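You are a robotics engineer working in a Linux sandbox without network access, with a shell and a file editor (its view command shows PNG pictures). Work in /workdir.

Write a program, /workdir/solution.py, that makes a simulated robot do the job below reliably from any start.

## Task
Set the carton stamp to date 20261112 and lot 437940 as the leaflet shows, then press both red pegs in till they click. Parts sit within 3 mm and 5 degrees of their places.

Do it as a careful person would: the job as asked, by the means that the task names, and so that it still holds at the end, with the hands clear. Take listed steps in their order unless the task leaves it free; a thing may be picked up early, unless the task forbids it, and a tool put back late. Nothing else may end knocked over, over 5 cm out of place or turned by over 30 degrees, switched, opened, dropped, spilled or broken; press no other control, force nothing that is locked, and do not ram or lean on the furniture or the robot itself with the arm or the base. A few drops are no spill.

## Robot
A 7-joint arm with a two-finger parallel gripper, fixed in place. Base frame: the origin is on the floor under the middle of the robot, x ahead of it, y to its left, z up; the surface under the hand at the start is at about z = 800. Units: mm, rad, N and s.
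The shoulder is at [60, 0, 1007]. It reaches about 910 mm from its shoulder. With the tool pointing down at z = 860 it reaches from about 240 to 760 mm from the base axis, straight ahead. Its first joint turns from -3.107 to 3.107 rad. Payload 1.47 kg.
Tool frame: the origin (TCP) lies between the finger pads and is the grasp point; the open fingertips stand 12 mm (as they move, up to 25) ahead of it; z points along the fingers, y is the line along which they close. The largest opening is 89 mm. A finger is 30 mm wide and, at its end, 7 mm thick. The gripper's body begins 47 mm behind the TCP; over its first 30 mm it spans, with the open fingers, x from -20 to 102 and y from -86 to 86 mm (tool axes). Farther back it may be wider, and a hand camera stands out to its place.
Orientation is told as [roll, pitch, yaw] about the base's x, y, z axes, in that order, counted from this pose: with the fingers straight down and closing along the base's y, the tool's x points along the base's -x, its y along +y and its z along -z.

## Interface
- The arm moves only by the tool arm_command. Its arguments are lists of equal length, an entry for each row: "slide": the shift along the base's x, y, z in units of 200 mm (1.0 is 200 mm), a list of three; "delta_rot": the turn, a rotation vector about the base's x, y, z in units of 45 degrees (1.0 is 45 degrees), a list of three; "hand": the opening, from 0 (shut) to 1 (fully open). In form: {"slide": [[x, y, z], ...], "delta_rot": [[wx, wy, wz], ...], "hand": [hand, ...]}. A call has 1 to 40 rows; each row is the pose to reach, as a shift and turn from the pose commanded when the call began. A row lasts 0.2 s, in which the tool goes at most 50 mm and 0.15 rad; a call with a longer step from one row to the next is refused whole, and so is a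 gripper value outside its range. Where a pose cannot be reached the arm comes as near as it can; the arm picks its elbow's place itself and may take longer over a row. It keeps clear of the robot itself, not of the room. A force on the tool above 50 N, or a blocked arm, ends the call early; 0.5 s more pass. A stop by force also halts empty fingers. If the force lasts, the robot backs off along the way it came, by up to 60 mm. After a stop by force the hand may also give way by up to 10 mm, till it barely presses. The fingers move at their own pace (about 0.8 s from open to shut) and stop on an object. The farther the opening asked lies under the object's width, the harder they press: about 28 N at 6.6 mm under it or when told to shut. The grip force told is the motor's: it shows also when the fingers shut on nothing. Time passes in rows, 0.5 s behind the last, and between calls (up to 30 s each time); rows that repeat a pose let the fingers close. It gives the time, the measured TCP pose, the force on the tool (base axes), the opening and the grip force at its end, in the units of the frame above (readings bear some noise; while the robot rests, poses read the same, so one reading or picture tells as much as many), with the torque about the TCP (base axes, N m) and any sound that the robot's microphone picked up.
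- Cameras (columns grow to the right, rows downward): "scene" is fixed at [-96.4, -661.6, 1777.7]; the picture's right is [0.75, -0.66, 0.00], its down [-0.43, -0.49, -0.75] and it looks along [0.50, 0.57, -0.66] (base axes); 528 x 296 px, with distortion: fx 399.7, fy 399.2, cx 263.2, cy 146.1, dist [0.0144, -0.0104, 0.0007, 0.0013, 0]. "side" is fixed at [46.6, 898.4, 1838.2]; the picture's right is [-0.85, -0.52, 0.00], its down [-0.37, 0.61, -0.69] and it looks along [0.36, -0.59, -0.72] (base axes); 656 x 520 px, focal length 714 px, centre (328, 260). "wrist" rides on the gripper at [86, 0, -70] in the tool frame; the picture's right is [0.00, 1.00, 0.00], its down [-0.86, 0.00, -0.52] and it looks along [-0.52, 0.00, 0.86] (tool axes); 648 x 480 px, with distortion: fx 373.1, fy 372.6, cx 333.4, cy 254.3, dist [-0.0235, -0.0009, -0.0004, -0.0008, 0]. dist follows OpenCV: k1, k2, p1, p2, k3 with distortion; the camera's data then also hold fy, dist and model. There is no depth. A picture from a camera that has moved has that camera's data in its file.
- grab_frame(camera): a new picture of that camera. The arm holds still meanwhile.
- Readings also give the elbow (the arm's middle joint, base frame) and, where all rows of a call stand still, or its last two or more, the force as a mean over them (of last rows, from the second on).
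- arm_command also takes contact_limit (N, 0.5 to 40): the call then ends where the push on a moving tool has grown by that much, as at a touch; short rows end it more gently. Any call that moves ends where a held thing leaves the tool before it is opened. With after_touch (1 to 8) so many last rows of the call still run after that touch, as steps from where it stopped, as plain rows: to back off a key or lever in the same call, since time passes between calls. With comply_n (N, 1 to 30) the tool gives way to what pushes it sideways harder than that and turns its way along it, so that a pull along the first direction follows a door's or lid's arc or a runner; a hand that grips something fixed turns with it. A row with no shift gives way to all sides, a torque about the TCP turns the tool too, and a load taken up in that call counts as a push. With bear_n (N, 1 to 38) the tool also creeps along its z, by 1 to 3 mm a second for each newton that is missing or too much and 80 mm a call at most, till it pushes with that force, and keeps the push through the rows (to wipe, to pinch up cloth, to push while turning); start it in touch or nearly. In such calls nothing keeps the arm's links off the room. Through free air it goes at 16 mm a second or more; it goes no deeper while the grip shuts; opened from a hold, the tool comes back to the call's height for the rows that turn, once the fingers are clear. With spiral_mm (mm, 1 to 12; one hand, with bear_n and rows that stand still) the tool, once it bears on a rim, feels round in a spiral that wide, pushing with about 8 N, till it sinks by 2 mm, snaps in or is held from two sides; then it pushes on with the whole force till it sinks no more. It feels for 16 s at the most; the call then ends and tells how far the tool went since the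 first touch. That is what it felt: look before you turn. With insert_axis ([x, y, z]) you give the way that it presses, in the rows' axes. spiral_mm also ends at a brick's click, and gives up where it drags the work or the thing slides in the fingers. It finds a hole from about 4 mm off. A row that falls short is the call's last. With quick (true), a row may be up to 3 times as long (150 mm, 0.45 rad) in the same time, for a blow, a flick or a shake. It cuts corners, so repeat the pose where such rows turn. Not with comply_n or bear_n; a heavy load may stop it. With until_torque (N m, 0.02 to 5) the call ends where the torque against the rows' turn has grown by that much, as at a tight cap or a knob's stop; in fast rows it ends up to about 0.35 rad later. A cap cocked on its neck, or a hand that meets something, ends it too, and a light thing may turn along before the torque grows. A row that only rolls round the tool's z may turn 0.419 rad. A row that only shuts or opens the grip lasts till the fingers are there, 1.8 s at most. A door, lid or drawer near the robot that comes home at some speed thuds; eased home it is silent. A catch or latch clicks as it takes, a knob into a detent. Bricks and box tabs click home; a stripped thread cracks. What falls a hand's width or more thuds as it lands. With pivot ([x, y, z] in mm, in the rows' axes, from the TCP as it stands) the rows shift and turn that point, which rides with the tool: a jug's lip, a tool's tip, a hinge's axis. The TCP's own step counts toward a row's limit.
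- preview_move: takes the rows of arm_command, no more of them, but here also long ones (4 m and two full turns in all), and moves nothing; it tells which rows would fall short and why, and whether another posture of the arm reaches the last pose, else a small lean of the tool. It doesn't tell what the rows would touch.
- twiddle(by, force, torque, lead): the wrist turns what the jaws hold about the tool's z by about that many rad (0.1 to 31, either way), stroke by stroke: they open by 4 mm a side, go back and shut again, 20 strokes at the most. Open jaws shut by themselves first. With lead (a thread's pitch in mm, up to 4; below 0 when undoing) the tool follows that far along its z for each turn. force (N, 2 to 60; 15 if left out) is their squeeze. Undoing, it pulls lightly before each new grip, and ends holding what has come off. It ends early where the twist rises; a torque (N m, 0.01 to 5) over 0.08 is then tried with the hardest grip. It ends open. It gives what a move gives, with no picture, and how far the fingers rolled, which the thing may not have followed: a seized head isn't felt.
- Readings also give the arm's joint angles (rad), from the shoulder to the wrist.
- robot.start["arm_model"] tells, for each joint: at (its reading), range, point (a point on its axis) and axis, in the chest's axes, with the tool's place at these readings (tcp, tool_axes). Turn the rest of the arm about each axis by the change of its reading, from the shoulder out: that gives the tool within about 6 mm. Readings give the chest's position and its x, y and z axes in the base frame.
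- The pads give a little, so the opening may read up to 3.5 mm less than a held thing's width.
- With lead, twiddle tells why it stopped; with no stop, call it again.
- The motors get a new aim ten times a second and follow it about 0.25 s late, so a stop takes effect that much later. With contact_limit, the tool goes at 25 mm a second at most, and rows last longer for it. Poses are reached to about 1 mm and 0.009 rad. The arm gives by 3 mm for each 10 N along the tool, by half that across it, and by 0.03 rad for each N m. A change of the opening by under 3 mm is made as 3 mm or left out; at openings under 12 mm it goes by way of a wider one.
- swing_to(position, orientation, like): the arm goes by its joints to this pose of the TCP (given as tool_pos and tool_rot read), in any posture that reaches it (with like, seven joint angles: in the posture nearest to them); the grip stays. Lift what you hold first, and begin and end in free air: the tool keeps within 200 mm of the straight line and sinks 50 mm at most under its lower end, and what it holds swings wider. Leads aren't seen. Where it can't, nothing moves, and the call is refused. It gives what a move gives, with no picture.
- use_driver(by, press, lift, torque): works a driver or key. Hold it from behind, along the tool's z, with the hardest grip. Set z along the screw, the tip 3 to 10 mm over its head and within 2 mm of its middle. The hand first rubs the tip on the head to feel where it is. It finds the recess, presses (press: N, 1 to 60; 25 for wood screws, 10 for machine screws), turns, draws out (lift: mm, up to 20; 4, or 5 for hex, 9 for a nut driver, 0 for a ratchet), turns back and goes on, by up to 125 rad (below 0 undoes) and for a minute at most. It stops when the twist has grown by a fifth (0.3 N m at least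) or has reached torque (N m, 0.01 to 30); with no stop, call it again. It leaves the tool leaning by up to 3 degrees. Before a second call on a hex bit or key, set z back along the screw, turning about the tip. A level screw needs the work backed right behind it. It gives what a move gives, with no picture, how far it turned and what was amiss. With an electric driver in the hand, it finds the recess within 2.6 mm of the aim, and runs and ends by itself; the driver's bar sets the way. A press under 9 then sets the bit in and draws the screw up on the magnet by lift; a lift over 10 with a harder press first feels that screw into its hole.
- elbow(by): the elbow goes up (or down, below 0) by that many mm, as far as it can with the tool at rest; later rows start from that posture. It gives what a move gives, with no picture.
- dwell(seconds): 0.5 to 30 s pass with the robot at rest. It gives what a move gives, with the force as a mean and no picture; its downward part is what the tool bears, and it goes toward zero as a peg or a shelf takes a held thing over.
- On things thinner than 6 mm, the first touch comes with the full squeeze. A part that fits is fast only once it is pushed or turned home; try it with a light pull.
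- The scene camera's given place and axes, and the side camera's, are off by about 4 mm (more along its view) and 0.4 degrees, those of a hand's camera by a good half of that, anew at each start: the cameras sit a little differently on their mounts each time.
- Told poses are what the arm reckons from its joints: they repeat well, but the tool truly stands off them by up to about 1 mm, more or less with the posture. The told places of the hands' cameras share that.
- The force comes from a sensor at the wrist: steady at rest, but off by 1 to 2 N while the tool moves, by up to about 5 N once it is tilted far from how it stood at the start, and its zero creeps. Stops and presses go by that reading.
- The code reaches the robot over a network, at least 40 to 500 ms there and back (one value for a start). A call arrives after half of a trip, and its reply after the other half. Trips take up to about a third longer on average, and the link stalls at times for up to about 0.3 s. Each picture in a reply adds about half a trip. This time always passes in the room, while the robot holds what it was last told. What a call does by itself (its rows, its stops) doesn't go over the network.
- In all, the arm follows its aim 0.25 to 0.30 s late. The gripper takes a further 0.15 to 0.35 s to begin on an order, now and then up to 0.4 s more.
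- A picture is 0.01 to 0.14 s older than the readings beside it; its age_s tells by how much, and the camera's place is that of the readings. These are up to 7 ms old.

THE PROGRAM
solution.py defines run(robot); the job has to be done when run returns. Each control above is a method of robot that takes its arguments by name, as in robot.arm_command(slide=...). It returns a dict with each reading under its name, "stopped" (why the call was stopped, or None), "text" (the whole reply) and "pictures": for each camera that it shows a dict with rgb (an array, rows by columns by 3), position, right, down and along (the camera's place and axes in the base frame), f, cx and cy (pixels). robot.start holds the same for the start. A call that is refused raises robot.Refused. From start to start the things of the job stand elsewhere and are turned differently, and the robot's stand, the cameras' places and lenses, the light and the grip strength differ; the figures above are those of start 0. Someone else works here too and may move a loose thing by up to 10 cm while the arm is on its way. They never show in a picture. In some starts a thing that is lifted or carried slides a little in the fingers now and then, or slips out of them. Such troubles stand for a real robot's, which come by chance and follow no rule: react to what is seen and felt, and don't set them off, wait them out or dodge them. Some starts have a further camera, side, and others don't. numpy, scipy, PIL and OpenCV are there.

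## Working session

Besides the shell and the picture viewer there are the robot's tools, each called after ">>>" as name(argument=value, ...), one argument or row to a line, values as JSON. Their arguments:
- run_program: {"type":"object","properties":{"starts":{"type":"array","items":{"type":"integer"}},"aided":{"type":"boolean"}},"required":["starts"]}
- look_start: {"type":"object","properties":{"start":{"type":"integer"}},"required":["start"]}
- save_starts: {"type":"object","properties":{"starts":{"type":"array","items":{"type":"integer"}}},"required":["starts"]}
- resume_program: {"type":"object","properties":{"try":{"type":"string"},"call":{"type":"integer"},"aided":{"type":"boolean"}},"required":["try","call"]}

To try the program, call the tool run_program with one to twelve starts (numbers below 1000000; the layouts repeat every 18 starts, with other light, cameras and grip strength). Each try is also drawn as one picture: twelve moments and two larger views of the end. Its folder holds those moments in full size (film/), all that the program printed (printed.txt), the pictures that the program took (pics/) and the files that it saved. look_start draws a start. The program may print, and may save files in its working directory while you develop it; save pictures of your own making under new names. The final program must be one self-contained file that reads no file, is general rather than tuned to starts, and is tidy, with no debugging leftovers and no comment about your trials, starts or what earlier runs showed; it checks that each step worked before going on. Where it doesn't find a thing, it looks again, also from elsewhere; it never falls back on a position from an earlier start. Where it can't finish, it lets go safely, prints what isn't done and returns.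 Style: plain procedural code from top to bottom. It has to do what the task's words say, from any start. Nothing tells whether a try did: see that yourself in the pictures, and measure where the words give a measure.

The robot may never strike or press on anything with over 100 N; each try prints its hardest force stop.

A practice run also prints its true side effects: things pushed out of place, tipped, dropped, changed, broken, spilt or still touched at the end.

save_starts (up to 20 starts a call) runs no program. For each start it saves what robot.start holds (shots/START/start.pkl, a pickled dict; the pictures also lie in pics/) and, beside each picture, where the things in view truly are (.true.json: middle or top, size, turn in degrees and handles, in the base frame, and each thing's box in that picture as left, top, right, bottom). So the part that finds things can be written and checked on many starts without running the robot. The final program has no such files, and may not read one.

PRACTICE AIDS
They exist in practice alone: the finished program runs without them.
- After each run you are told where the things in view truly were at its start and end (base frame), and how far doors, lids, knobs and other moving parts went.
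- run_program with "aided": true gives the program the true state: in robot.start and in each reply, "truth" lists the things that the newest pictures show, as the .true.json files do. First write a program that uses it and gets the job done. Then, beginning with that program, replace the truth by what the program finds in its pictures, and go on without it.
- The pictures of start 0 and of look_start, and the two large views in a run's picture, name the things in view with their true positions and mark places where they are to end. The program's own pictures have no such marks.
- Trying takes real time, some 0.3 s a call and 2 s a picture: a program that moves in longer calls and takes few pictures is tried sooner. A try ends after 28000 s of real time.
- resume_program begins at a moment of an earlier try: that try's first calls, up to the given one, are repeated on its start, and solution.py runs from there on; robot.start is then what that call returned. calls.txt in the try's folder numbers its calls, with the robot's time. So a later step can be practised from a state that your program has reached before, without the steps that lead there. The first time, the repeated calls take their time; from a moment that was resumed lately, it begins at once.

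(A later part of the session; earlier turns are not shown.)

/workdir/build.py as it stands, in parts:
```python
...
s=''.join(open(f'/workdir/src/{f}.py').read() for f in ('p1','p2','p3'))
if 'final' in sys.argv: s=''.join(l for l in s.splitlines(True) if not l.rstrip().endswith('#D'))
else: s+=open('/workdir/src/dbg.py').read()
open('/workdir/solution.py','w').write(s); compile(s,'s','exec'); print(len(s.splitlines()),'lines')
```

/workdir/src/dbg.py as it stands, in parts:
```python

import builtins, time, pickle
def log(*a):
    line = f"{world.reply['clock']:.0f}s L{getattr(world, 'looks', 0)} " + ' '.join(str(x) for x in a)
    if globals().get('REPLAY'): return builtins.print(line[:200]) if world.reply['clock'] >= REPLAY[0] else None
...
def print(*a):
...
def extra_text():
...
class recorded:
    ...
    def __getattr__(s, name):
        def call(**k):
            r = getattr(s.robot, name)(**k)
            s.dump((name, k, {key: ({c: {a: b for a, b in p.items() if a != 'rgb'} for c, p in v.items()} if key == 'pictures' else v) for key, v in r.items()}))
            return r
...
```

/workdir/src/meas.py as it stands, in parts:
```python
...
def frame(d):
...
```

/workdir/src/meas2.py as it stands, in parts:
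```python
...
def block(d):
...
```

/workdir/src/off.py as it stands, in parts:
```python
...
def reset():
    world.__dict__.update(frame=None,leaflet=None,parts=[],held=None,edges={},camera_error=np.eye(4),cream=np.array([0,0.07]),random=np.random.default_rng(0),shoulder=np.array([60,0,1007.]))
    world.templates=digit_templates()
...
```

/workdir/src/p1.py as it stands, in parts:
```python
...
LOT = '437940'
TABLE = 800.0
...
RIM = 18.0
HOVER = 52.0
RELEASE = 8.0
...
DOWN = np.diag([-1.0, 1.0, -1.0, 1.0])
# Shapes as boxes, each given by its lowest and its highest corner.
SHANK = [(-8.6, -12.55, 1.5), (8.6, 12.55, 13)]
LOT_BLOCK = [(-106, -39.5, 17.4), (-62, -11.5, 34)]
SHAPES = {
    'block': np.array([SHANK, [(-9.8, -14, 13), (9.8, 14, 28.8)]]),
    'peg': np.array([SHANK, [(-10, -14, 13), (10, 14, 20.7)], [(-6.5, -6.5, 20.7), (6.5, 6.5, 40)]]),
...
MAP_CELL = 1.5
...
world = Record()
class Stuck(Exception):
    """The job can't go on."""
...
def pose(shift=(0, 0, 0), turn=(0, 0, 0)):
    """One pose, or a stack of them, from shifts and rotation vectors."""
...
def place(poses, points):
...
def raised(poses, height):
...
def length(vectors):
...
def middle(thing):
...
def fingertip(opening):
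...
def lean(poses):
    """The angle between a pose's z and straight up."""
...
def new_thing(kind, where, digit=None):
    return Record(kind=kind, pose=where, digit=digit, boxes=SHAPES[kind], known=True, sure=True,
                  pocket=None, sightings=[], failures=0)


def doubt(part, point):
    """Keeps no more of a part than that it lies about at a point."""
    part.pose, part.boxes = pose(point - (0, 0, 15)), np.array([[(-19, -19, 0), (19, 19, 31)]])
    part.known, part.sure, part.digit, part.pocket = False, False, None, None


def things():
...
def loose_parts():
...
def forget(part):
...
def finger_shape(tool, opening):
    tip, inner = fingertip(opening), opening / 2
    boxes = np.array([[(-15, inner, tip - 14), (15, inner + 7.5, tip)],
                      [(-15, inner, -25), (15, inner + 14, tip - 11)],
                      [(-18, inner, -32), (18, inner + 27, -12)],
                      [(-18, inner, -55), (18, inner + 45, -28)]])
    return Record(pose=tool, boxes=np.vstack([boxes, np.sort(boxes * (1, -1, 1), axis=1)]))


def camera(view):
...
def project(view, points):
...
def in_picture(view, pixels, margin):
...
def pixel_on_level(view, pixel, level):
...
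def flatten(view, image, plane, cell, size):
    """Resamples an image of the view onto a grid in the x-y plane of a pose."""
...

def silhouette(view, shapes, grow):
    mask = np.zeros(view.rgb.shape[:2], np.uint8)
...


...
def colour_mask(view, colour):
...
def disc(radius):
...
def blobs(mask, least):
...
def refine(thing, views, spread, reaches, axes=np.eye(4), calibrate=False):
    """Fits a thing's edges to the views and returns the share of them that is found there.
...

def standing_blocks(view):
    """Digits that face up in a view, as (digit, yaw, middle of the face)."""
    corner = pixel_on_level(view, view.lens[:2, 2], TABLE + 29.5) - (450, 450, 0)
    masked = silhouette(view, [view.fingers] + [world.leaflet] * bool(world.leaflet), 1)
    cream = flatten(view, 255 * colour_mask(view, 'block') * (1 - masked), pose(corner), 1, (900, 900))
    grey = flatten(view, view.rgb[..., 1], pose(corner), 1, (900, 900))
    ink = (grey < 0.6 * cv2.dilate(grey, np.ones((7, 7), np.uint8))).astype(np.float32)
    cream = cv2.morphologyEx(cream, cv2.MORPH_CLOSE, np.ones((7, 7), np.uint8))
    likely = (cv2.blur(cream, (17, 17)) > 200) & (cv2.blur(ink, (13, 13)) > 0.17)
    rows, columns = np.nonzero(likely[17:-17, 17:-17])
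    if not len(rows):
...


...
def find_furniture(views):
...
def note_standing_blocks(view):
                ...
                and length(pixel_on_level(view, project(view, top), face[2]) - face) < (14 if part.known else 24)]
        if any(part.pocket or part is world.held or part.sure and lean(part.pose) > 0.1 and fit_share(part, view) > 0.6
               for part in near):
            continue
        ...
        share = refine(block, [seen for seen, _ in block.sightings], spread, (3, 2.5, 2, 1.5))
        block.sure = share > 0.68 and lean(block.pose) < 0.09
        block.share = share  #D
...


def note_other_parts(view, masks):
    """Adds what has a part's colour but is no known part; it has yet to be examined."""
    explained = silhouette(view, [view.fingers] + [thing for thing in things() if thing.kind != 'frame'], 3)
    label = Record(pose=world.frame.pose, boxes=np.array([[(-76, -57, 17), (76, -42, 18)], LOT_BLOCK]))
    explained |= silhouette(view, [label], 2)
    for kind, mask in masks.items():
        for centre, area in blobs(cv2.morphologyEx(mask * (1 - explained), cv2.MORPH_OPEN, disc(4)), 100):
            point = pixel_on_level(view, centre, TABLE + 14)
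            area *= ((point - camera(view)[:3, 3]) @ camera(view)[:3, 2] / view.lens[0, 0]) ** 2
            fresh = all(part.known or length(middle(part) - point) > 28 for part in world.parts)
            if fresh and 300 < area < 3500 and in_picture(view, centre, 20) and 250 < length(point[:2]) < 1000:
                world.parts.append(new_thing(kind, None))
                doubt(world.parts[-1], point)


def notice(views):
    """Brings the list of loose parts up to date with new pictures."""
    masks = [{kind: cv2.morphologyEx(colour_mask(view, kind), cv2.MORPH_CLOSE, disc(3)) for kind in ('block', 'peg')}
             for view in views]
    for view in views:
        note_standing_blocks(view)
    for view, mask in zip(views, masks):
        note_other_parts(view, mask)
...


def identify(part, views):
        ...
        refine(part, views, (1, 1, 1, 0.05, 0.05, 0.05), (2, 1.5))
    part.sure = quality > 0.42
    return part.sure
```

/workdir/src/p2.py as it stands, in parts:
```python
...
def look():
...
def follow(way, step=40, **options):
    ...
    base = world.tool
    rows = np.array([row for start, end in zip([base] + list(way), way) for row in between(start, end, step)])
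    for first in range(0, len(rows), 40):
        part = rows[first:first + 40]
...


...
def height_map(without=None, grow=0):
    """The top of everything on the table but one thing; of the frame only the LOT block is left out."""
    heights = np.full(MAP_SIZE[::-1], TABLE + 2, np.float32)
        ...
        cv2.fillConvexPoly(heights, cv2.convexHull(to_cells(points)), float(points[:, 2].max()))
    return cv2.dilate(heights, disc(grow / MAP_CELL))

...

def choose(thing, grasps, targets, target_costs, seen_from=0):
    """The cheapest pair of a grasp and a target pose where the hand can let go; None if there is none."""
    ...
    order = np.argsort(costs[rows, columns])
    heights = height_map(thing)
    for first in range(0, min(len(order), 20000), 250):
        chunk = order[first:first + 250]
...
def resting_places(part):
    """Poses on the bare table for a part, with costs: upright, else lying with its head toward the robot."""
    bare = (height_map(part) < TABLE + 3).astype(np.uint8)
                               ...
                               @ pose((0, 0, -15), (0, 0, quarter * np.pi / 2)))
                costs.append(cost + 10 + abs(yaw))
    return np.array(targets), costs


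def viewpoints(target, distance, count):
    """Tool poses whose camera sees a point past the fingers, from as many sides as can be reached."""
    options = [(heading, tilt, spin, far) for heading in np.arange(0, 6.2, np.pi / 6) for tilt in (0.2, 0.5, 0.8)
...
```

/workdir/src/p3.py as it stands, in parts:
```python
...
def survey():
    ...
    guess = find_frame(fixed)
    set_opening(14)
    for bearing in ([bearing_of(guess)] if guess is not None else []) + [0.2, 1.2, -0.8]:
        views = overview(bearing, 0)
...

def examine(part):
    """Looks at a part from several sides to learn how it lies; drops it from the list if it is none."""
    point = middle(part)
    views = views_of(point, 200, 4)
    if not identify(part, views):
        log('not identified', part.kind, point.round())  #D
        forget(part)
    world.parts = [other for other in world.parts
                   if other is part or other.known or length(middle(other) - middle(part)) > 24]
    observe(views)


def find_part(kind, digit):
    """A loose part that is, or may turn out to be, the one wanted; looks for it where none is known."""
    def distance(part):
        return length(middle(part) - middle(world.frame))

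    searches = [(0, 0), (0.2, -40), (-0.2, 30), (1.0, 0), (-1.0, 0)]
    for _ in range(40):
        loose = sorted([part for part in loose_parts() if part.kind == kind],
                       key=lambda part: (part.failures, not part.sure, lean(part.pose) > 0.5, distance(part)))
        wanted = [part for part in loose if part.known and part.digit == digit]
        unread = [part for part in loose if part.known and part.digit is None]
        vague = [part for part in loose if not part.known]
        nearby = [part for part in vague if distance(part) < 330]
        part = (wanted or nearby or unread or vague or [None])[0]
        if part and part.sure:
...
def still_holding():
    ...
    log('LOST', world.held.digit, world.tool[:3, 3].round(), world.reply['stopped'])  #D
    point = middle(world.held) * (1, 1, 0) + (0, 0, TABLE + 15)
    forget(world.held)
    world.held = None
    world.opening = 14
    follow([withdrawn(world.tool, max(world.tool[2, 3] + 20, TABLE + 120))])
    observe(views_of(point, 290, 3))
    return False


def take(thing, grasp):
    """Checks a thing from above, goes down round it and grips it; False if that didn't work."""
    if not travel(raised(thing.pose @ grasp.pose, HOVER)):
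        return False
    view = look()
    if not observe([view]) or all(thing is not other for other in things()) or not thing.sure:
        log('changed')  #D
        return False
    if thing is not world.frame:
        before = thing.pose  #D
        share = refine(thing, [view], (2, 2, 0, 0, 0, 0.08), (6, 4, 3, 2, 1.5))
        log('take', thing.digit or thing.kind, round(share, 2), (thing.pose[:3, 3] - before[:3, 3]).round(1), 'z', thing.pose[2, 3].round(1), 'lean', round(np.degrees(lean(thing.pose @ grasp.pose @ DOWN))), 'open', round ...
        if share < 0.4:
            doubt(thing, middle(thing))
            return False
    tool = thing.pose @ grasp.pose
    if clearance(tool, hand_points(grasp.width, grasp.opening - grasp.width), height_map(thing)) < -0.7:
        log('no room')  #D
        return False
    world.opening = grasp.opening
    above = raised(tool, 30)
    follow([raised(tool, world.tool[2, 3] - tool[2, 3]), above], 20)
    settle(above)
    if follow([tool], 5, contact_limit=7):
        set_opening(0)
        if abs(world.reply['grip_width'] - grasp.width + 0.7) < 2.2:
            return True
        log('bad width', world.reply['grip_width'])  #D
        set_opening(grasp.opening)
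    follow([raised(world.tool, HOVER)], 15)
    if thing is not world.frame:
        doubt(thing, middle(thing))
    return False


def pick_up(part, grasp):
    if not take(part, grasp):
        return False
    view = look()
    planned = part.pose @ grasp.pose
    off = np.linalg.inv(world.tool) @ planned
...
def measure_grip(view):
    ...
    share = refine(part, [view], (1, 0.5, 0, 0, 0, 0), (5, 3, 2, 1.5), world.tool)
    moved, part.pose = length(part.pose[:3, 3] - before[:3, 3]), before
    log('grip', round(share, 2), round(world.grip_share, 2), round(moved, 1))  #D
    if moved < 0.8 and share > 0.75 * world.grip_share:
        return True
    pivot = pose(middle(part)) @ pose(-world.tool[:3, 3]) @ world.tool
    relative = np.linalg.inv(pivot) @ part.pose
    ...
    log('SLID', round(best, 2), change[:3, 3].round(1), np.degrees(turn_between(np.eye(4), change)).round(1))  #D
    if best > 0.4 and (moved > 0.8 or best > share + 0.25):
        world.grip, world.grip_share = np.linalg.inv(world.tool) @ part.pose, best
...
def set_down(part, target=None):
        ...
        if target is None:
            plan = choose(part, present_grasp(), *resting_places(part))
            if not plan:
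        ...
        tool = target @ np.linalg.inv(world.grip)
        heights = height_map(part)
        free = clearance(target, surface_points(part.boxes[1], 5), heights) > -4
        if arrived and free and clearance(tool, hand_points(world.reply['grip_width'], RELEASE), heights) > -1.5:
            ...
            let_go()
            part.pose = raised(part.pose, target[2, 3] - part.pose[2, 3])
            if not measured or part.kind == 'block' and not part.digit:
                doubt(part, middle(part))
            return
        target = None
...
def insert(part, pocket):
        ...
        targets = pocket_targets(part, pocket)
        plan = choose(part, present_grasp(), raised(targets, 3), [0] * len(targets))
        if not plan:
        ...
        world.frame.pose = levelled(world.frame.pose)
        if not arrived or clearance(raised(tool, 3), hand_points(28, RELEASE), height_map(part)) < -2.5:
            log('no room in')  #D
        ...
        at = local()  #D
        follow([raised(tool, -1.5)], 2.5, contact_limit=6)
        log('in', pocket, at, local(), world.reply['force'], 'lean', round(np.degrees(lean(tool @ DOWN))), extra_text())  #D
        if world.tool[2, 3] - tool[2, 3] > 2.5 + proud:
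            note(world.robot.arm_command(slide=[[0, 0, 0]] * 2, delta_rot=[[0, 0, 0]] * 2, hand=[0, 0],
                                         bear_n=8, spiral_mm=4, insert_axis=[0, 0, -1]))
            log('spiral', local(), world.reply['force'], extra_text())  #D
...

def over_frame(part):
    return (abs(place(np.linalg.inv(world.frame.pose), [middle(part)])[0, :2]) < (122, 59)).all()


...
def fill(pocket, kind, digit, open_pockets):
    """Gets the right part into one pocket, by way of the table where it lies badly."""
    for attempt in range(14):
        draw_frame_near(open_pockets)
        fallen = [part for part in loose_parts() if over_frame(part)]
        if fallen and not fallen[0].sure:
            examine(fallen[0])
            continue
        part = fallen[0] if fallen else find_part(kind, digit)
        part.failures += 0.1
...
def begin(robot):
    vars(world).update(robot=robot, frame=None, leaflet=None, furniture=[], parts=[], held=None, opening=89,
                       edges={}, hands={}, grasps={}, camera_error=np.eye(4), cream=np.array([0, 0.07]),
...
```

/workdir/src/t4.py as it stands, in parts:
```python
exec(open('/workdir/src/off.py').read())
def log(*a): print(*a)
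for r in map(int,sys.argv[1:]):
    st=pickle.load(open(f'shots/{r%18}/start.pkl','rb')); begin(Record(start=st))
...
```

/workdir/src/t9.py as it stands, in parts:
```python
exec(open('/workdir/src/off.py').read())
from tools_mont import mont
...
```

```bash
cd /workdir && python3 - <<'EOF'
def sub(s,a,b,n=1):
    assert s.count(a)>=1,a
    if n==1: assert s.count(a)==1,(a,s.count(a))
    return s.replace(a,b)
def span(s,a,b,new): 
    i=s.index(a); j=s.index(b,i); return s[:i]+new+s[j:]
p1=open('src/p1.py').read(); p2=open('src/p2.py').read(); p3=open('src/p3.py').read()
p1=sub(p1,"SHANK = [(-8.6, -12.55, 1.5), (8.6, 12.55, 13)]","SHANK = [(-8.55, -12.5, 1.8), (8.55, 12.5, 13)]")
p1=sub(p1,"[(-9.8, -14, 13), (9.8, 14, 28.8)]","[(-9.7, -13.8, 13.3), (9.7, 13.8, 28.8)]")
p1=sub(p1,"tip, inner = fingertip(opening), opening / 2\n","tip, inner = fingertip(opening), opening / 2 - 1\n")
p1=sub(p1,"inner + 7.5","inner + 8.5"); p1=sub(p1,"inner + 14","inner + 15"); p1=sub(p1,"inner + 27","inner + 28"); p1=sub(p1,"inner + 45","inner + 46")
p1=sub(p1,"pocket=None, sightings=[], failures=0)","examined=False, pocket=None, sightings=[], failures=0)")
p1=sub(p1,"part.known, part.sure, part.digit, part.pocket = False, False, None, None","part.known, part.sure, part.examined, part.digit, part.pocket = False, False, False, None, None")
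p1=sub(p1,'''    masked = silhouette(view, [view.fingers] + [world.leaflet] * bool(world.leaflet), 1)
    cream = flatten(view, 255 * colour_mask(view, 'block') * (1 - masked), pose(corner), 1, (900, 900))
    grey = flatten(view, view.rgb[..., 1], pose(corner), 1, (900, 900))
    ink = (grey < 0.6 * cv2.dilate(grey, np.ones((7, 7), np.uint8))).astype(np.float32)
    cream = cv2.morphologyEx(cream, cv2.MORPH_CLOSE, np.ones((7, 7), np.uint8))
    likely = (cv2.blur(cream, (17, 17)) > 200) & (cv2.blur(ink, (13, 13)) > 0.17)
''','''    placed = [thing for thing in things() if thing.pocket or thing is world.held or thing is world.leaflet]
    cream = colour_mask(view, 'block') * (1 - silhouette(view, [view.fingers] + placed, 1))
    cream, red, grey = [flatten(view, image, pose(corner), 1, (900, 900))
                        for image in (255 * cream, 255 * colour_mask(view, 'peg'), view.rgb[..., 0])]
    ink = (grey < 0.6 * cv2.dilate(grey, np.ones((7, 7), np.uint8))).astype(np.float32)
    cream = cv2.morphologyEx(cream, cv2.MORPH_CLOSE, np.ones((7, 7), np.uint8))
    likely = (cv2.blur(cream, (17, 17)) > 200) & (cv2.blur(ink, (13, 13)) > 0.17) & (cv2.blur(red, (13, 13)) < 12)
    likely &= well_seen(view, corner, 1, 900)
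''')
p1=sub(p1,'''def standing_blocks(view):
    """Digits that face up in a view, as (digit, yaw, middle of the face)."""''','''def standing_blocks(view):
    """Black digits that face up in a view, as (digit, yaw, middle of the face); the red ones are feet."""''')
p1=sub(p1,'''def silhouette(view, shapes, grow):''','''def well_seen(view, corner, cell, count):
    """The cells of a level grid that the view looks down on steeply enough."""
    x, y, z = camera(view)[:3, 3] - corner
    steps = np.arange(count) * cell
    return np.hypot(steps - x, steps[:, None] - y) < 1.35 * z


def silhouette(view, shapes, grow):''')
p1=sub(p1,'''        if any(part.pocket or part is world.held or part.sure and lean(part.pose) > 0.1 and fit_share(part, view) > 0.6
               for part in near):''','''        if any(part.pocket or part is world.held or part.examined and fit_share(part, view) > 0.45 for part in near):''')
p1=sub(p1,"block.sure = share > 0.68 and lean(block.pose) < 0.09","block.sure = share > 0.56 and lean(block.pose) < 0.09")
p1=sub(p1,"        if share < 0.4:\n            world.parts = before","        if share < 0.45:\n            world.parts = before")
p1=span(p1,"def note_other_parts(","def notice(",'''def note_other_parts(view, masks):
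    """Adds what has a part's colour but is no known part; it has yet to be examined."""
    explained = silhouette(view, [view.fingers] + [thing for thing in things() if thing.kind != 'frame'], 3)
    label = Record(pose=world.frame.pose, boxes=np.array([[(-76, -57, 17), (76, -42, 18)], LOT_BLOCK]))
    reflection = Record(pose=raised(world.frame.pose, -RIM), boxes=world.frame.boxes[:1])
    explained |= silhouette(view, [label], 2) | (silhouette(view, [reflection], 1) > silhouette(view, [world.frame], 0))
    corner = pixel_on_level(view, view.lens[:2, 2], TABLE + 14) - (450, 450, 0)
    for kind, mask in masks.items():
        patches = cv2.morphologyEx(flatten(view, mask * (1 - explained), pose(corner), 1.5, (600, 600)),
                                   cv2.MORPH_CLOSE, disc(2))
        patches = cv2.morphologyEx(patches * well_seen(view, corner, 1.5, 600), cv2.MORPH_OPEN, disc(4))
        for centre, area in blobs(patches, 130):
            point = corner + np.r_[1.5 * centre, 0]
            taken = [middle(part) for part in world.parts if not part.known] + world.bare
            fresh = all(length(other - point) > 28 for other in taken)
            if fresh and area < 1800 and in_picture(view, project(view, point), 20) and 250 < length(point[:2]) < 1000:
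                world.parts.append(new_thing(kind, None))
                doubt(world.parts[-1], point)
                log('new', kind, point.round(), area)  #D


''')
p1=sub(p1,"    part.sure = quality > 0.42\n","    part.sure = part.examined = quality > 0.42\n")

p2=sub(p2,'''    rows = np.array([row for start, end in zip([base] + list(way), way) for row in between(start, end, step)])
''','''    rows = [row for start, end in zip([base] + list(way), way) for row in between(start, end, step)]
    rows = np.array(rows + rows[-1:] * (step > 15))
''')
p2=sub(p2,'''    """The top of everything on the table but one thing; of the frame only the LOT block is left out."""''','''    """The top of everything on the table but one thing, grown or shrunk sideways.

    Of the frame, only the LOT block can be left out.
    """''')
p2=sub(p2,"    return cv2.dilate(heights, disc(grow / MAP_CELL))","    return (cv2.dilate if grow > 0 else cv2.erode)(heights, disc(abs(grow) / MAP_CELL))")
p2=sub(p2,"def choose(thing, grasps, targets, target_costs, seen_from=0):","def choose(thing, grasps, targets, target_costs, seen_from=0, grow=0):")
p2=sub(p2,"    heights = height_map(thing)\n    for first","    heights = height_map(thing, grow)\n    for first")
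p2=sub(p2,'''    """Poses on the bare table for a part, with costs: upright, else lying with its head toward the robot."""''','''    """Poses on the bare table for a part, with costs: upright, else lying, else on its head as it is."""''')
p2=sub(p2,'''                costs.append(cost + 10 + abs(yaw))
''','''                costs.append(cost + 10 + abs(yaw))
        if lean(part.pose) > 2.4:
            for yaw in np.arange(0, 6.2, np.pi / 4):
                targets.append(pose((x, y, TABLE + 30), (0, 0, yaw)) @ DOWN)
                costs.append(cost + 20)
''')

p3=span(p3,"def examine(part):","def find_part(",'''def examine(part):
    """Looks at a part from several sides to learn how it lies; drops it from the list if it is none."""
    point = middle(part)
    log('examine', part.kind, part.digit, point.round())  #D
    part.sure = part.examined = False
    views = views_of(point, 200, 4)
    observe(views)
    for other in sorted(loose_parts(), key=lambda other: length(middle(other) - point)):
        spot = middle(other)
        if not other.sure and length(spot - point) < 35 and not identify(other, views):
            log('not identified', other.kind, spot.round())  #D
            forget(other)
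            world.bare.append(spot)


def look_around(point):
    """Looks for a part that has left its place."""
    world.bare = []
    set_opening(14)
    observe(views_of(point * (1, 1, 0) + (0, 0, TABLE + 15), 310, 3))


''')
p3=sub(p3,"part = (wanted or nearby or unread or vague or [None])[0]","part = (wanted or unread or vague or [None])[0]")
p3=sub(p3,"        nearby = [part for part in vague if distance(part) < 330]\n","")
p3=sub(p3,"            set_opening(14)\n            observe(overview(","            world.bare = []\n            set_opening(14)\n            observe(overview(")
p3=sub(p3,'''    point = middle(world.held) * (1, 1, 0) + (0, 0, TABLE + 15)
    forget(world.held)
    world.held = None
    world.opening = 14
    follow([withdrawn(world.tool, max(world.tool[2, 3] + 20, TABLE + 120))])
    observe(views_of(point, 290, 3))
''','''    point = middle(world.held)
    forget(world.held)
    world.held = None
    follow([withdrawn(world.tool, max(world.tool[2, 3] + 20, TABLE + 120))])
    look_around(point)
''')
p3=span(p3,"def take(thing, grasp):","def pick_up(",'''def take(thing, grasp):
    """Checks a thing from above, goes down round it and grips it; False if that didn't work."""
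    if not travel(raised(thing.pose @ grasp.pose, HOVER)):
        return False
    view, point = look(), middle(thing)
    if not observe([view]):
        return False
    if all(thing is not other for other in things()):
        log('changed')  #D
        look_around(point)
        return False
    if thing is not world.frame:
        before = thing.pose  #D
        share = refine(thing, [view], (2, 2, 0, 0, 0, 0.08), (6, 4, 3, 2, 1.5))
        log('take', thing.digit or thing.kind, round(share, 2), thing.sure, (thing.pose[:3, 3] - before[:3, 3]).round(1), middle(thing).round(), 'lean', round(np.degrees(lean(thing.pose @ grasp.pose @ DOWN))), 'open', round(grasp.opening))  #D
        if share < 0.4 or not thing.sure:
            examine(thing)
            return False
    tool = thing.pose @ grasp.pose
    if clearance(tool, hand_points(grasp.width, grasp.opening - grasp.width), height_map(thing, -1.5)) < -1:
        log('no room')  #D
        return False
    world.opening = grasp.opening
    above = raised(tool, 30)
    follow([raised(tool, world.tool[2, 3] - tool[2, 3]), above], 20)
    settle(above)
    if follow([tool], 5, contact_limit=7):
        set_opening(0)
        if abs(world.reply['grip_width'] - grasp.width) < 2:
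            return True
        log('bad width', world.reply['grip_width'])  #D
        set_opening(grasp.opening)
    follow([withdrawn(world.tool, world.tool[2, 3] + HOVER)], 15)
    if thing is not world.frame:
        doubt(thing, point)
    look_around(point)
    return False


''')
p3=sub(p3,'''    moved, part.pose = length(part.pose[:3, 3] - before[:3, 3]), before
''','''    moved = length(part.pose[:3, 3] - before[:3, 3])
''')
p3=sub(p3,'''    if moved < 0.8 and share > 0.75 * world.grip_share:
        return True
''','''    if moved < 0.9 and share > 0.7 * world.grip_share:
        world.grip = np.linalg.inv(world.tool) @ part.pose
        return True
    part.pose = before
''')
p3=sub(p3,"(moved > 0.8 or best","(moved > 0.9 or best")
p3=sub(p3,"plan = choose(part, present_grasp(), *resting_places(part))","plan = choose(part, present_grasp(), *resting_places(part), grow=-1.5)")
p3=sub(p3,"        heights = height_map(part)\n        free","        heights = height_map(part, -1.5)\n        free")
p3=sub(p3,"raised(targets, 3), [0] * len(targets))","raised(targets, 3), [0] * len(targets), grow=-1.5)")
p3=sub(p3,"hand_points(28, RELEASE), height_map(part)) < -2.5","hand_points(28, RELEASE), height_map(part, -1.5)) < -1.5")
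p3=sub(p3,'''        follow([raised(tool, -1.5)], 2.5, contact_limit=6)
        log('in', pocket, at, local(), world.reply['force'], 'lean', round(np.degrees(lean(tool @ DOWN))), extra_text())  #D
''','''        for limit in (6, 8):
            if world.tool[2, 3] - tool[2, 3] > 2.5 + proud:
                follow([raised(world.tool, tool[2, 3] - 1.5 - world.tool[2, 3])], 2.5, contact_limit=limit)
                log('in', pocket, at, local(), world.reply['force'], 'lean', round(np.degrees(lean(tool @ DOWN))), extra_text())  #D
''')
p3=sub(p3,"bear_n=8, spiral_mm=4,","bear_n=8, spiral_mm=2 + attempt,")
p3=sub(p3,"            part.pose = raised(part.pose, target[2, 3] - part.pose[2, 3])\n            if not measured or part.kind == 'block' and not part.digit:\n                doubt(part, middle(part))\n",
 "            part.pose = raised(part.pose, target[2, 3] - part.pose[2, 3])\n            part.sure = part.examined = measured and (part.kind == 'peg' or bool(part.digit) or lean(target) > 0.5)\n")
p3=sub(p3,'''def over_frame(part):
    return (abs(place(np.linalg.inv(world.frame.pose), [middle(part)])[0, :2]) < (122, 59)).all()
''','''def over_frame(part, margin):
    return (abs(place(np.linalg.inv(world.frame.pose), [middle(part)])[0, :2]) < (122 + margin, 59 + margin)).all()
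''')
p3=sub(p3,'''        fallen = [part for part in loose_parts() if over_frame(part)]
        if fallen and not fallen[0].sure:
            examine(fallen[0])
            continue
''','''        unclear = [part for part in loose_parts() if over_frame(part, 15) and not part.sure]
        if unclear:
            examine(unclear[0])
            continue
        fallen = [part for part in loose_parts() if over_frame(part, 0)]
''')
p3=sub(p3,"for attempt in range(14):","for attempt in range(18):")
p3=sub(p3,"furniture=[], parts=[], held=None, opening=89,","furniture=[], parts=[], bare=[], held=None, opening=89,")
open('src/p1.py','w').write(p1); open('src/p2.py','w').write(p2); open('src/p3.py','w').write(p3)
d=open('src/dbg.py').read()
d=sub(d,"            r = getattr(s.robot, name)(**k)\n","            if world.reply['clock'] > CAP[0] and not world.held:\n                CAP[0] = 1e9\n                raise Stuck('debug time cap')\n            r = getattr(s.robot, name)(**k)\n")
d=sub(d,"import builtins, time, pickle\n","import builtins, time, pickle\nCAP = [1150]\n")
open('src/dbg.py','w').write(d)
o=open('src/off.py').read()
o=sub(o,"parts=[],held=None","parts=[],bare=[],furniture=[],held=None"); o+="def log(*a): print(*a)\n"
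open('src/off.py','w').write(o)
EOF
python3 build.py && python3 src/t11.py 010_start0 010_start2 | grep fit
cat > src/t12.py <<'EOF'
import sys; args=sys.argv[1:]; sys.argv=sys.argv[:1]
exec(open('/workdir/src/t9.py').read())
for run in args:
    reset(); V,K=getviews(run); vs=[V(i) for i in range(1,14)]
    find_furniture(vs[:9]); t=time.time(); notice(vs)
    print(run,round(time.time()-t,1),' '.join(f"{p.digit or p.kind}{'' if p.sure else '?'}({getattr(p,'share',0):.2f},{len(p.sightings)})" for p in world.parts))
EOF
python3 src/t12.py 010_start0 010_start1 010_start2 010_start3 | grep -v "^leaf\|^cart\|^board"
```

```text
1596 lines
010_start0 fit [-0.26 -0.03  0.09 -0.4   0.58] [0.47 0.04 0.42 1.66 0.09]
010_start2 fit [-0.89  0.18  0.99  1.3   0.69] [0.38 0.29 0.31 1.14 0.06]
new peg [763.  38. 814.] 515
new block [174. 262. 814.] 843
new peg [468. 314. 814.] 403
010_start0 2.4 3(0.82,2) 6(0.91,2) 4(0.72,2) 2(0.81,2) 0(0.85,2) 0(0.85,2) 2(0.79,1) 1(0.84,2) 1(0.88,2) 2(0.82,3) 8(0.79,2) 8(0.82,2) 5(0.82,3) 5(0.87,2) 7(0.80,3) 9(0.80,3) 4(0.73,4) 1(0.74,4) peg?(0.00,0) block?(0.00,0) peg?(0.00,0)
new peg [404. 122. 814.] 336
new peg [439. 348. 814.] 368
010_start1 2.6 7(0.93,1) 4(0.89,1) 1(0.87,2) 0(0.90,1) 2(0.85,2) 1(0.83,2) 3(0.82,3) 2(0.80,1) 0(0.81,1) 8(0.83,2) 8(0.78,3) 5(0.85,2) 6(0.87,4) 2(0.80,4) 1(0.77,3) 5(0.84,4) 4(0.73,4) 9(0.80,4) peg?(0.00,0) peg?(0.00,0)
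new block [ 182. -271.  814.] 384
new peg [700. -22. 814.] 507
new peg [415. 284. 814.] 335
new block [ 277. -469.  814.] 790
010_start2 2.7 7(0.87,1) 2(0.89,2) 2(0.84,2) 1(0.79,1) 3(0.80,3) 1(0.83,1) 9(0.84,3) 1(0.85,3) 4(0.80,3) 2(0.86,3) 5(0.85,2) 4(0.80,2) 8(0.90,3) 8(0.84,4) 6(0.82,3) 0(0.77,4) 0(0.79,3) 5(0.79,4) block?(0.00,0) peg?(0.00,0) peg?(0.00,0) block?(0.00,0)
new peg [452. -14. 814.] 334
new peg [426. 169. 814.] 308
new block [163. 277. 814.] 1064
010_start3 2.5 7(0.94,2) 1(0.92,1) 4(0.83,2) 2(1.00,1) 0(0.85,2) 2(0.81,2) 3(0.84,3) 0(0.91,1) 5(0.85,2) 8(0.86,2) 6(0.84,2) 8(0.93,2) 9(0.86,1) 4(0.75,3) 5(0.70,1) 1(0.79,4) 2(0.76,4) 1(0.88,3) peg?(0.00,0) peg?(0.00,0) block?(0.00,0)
```

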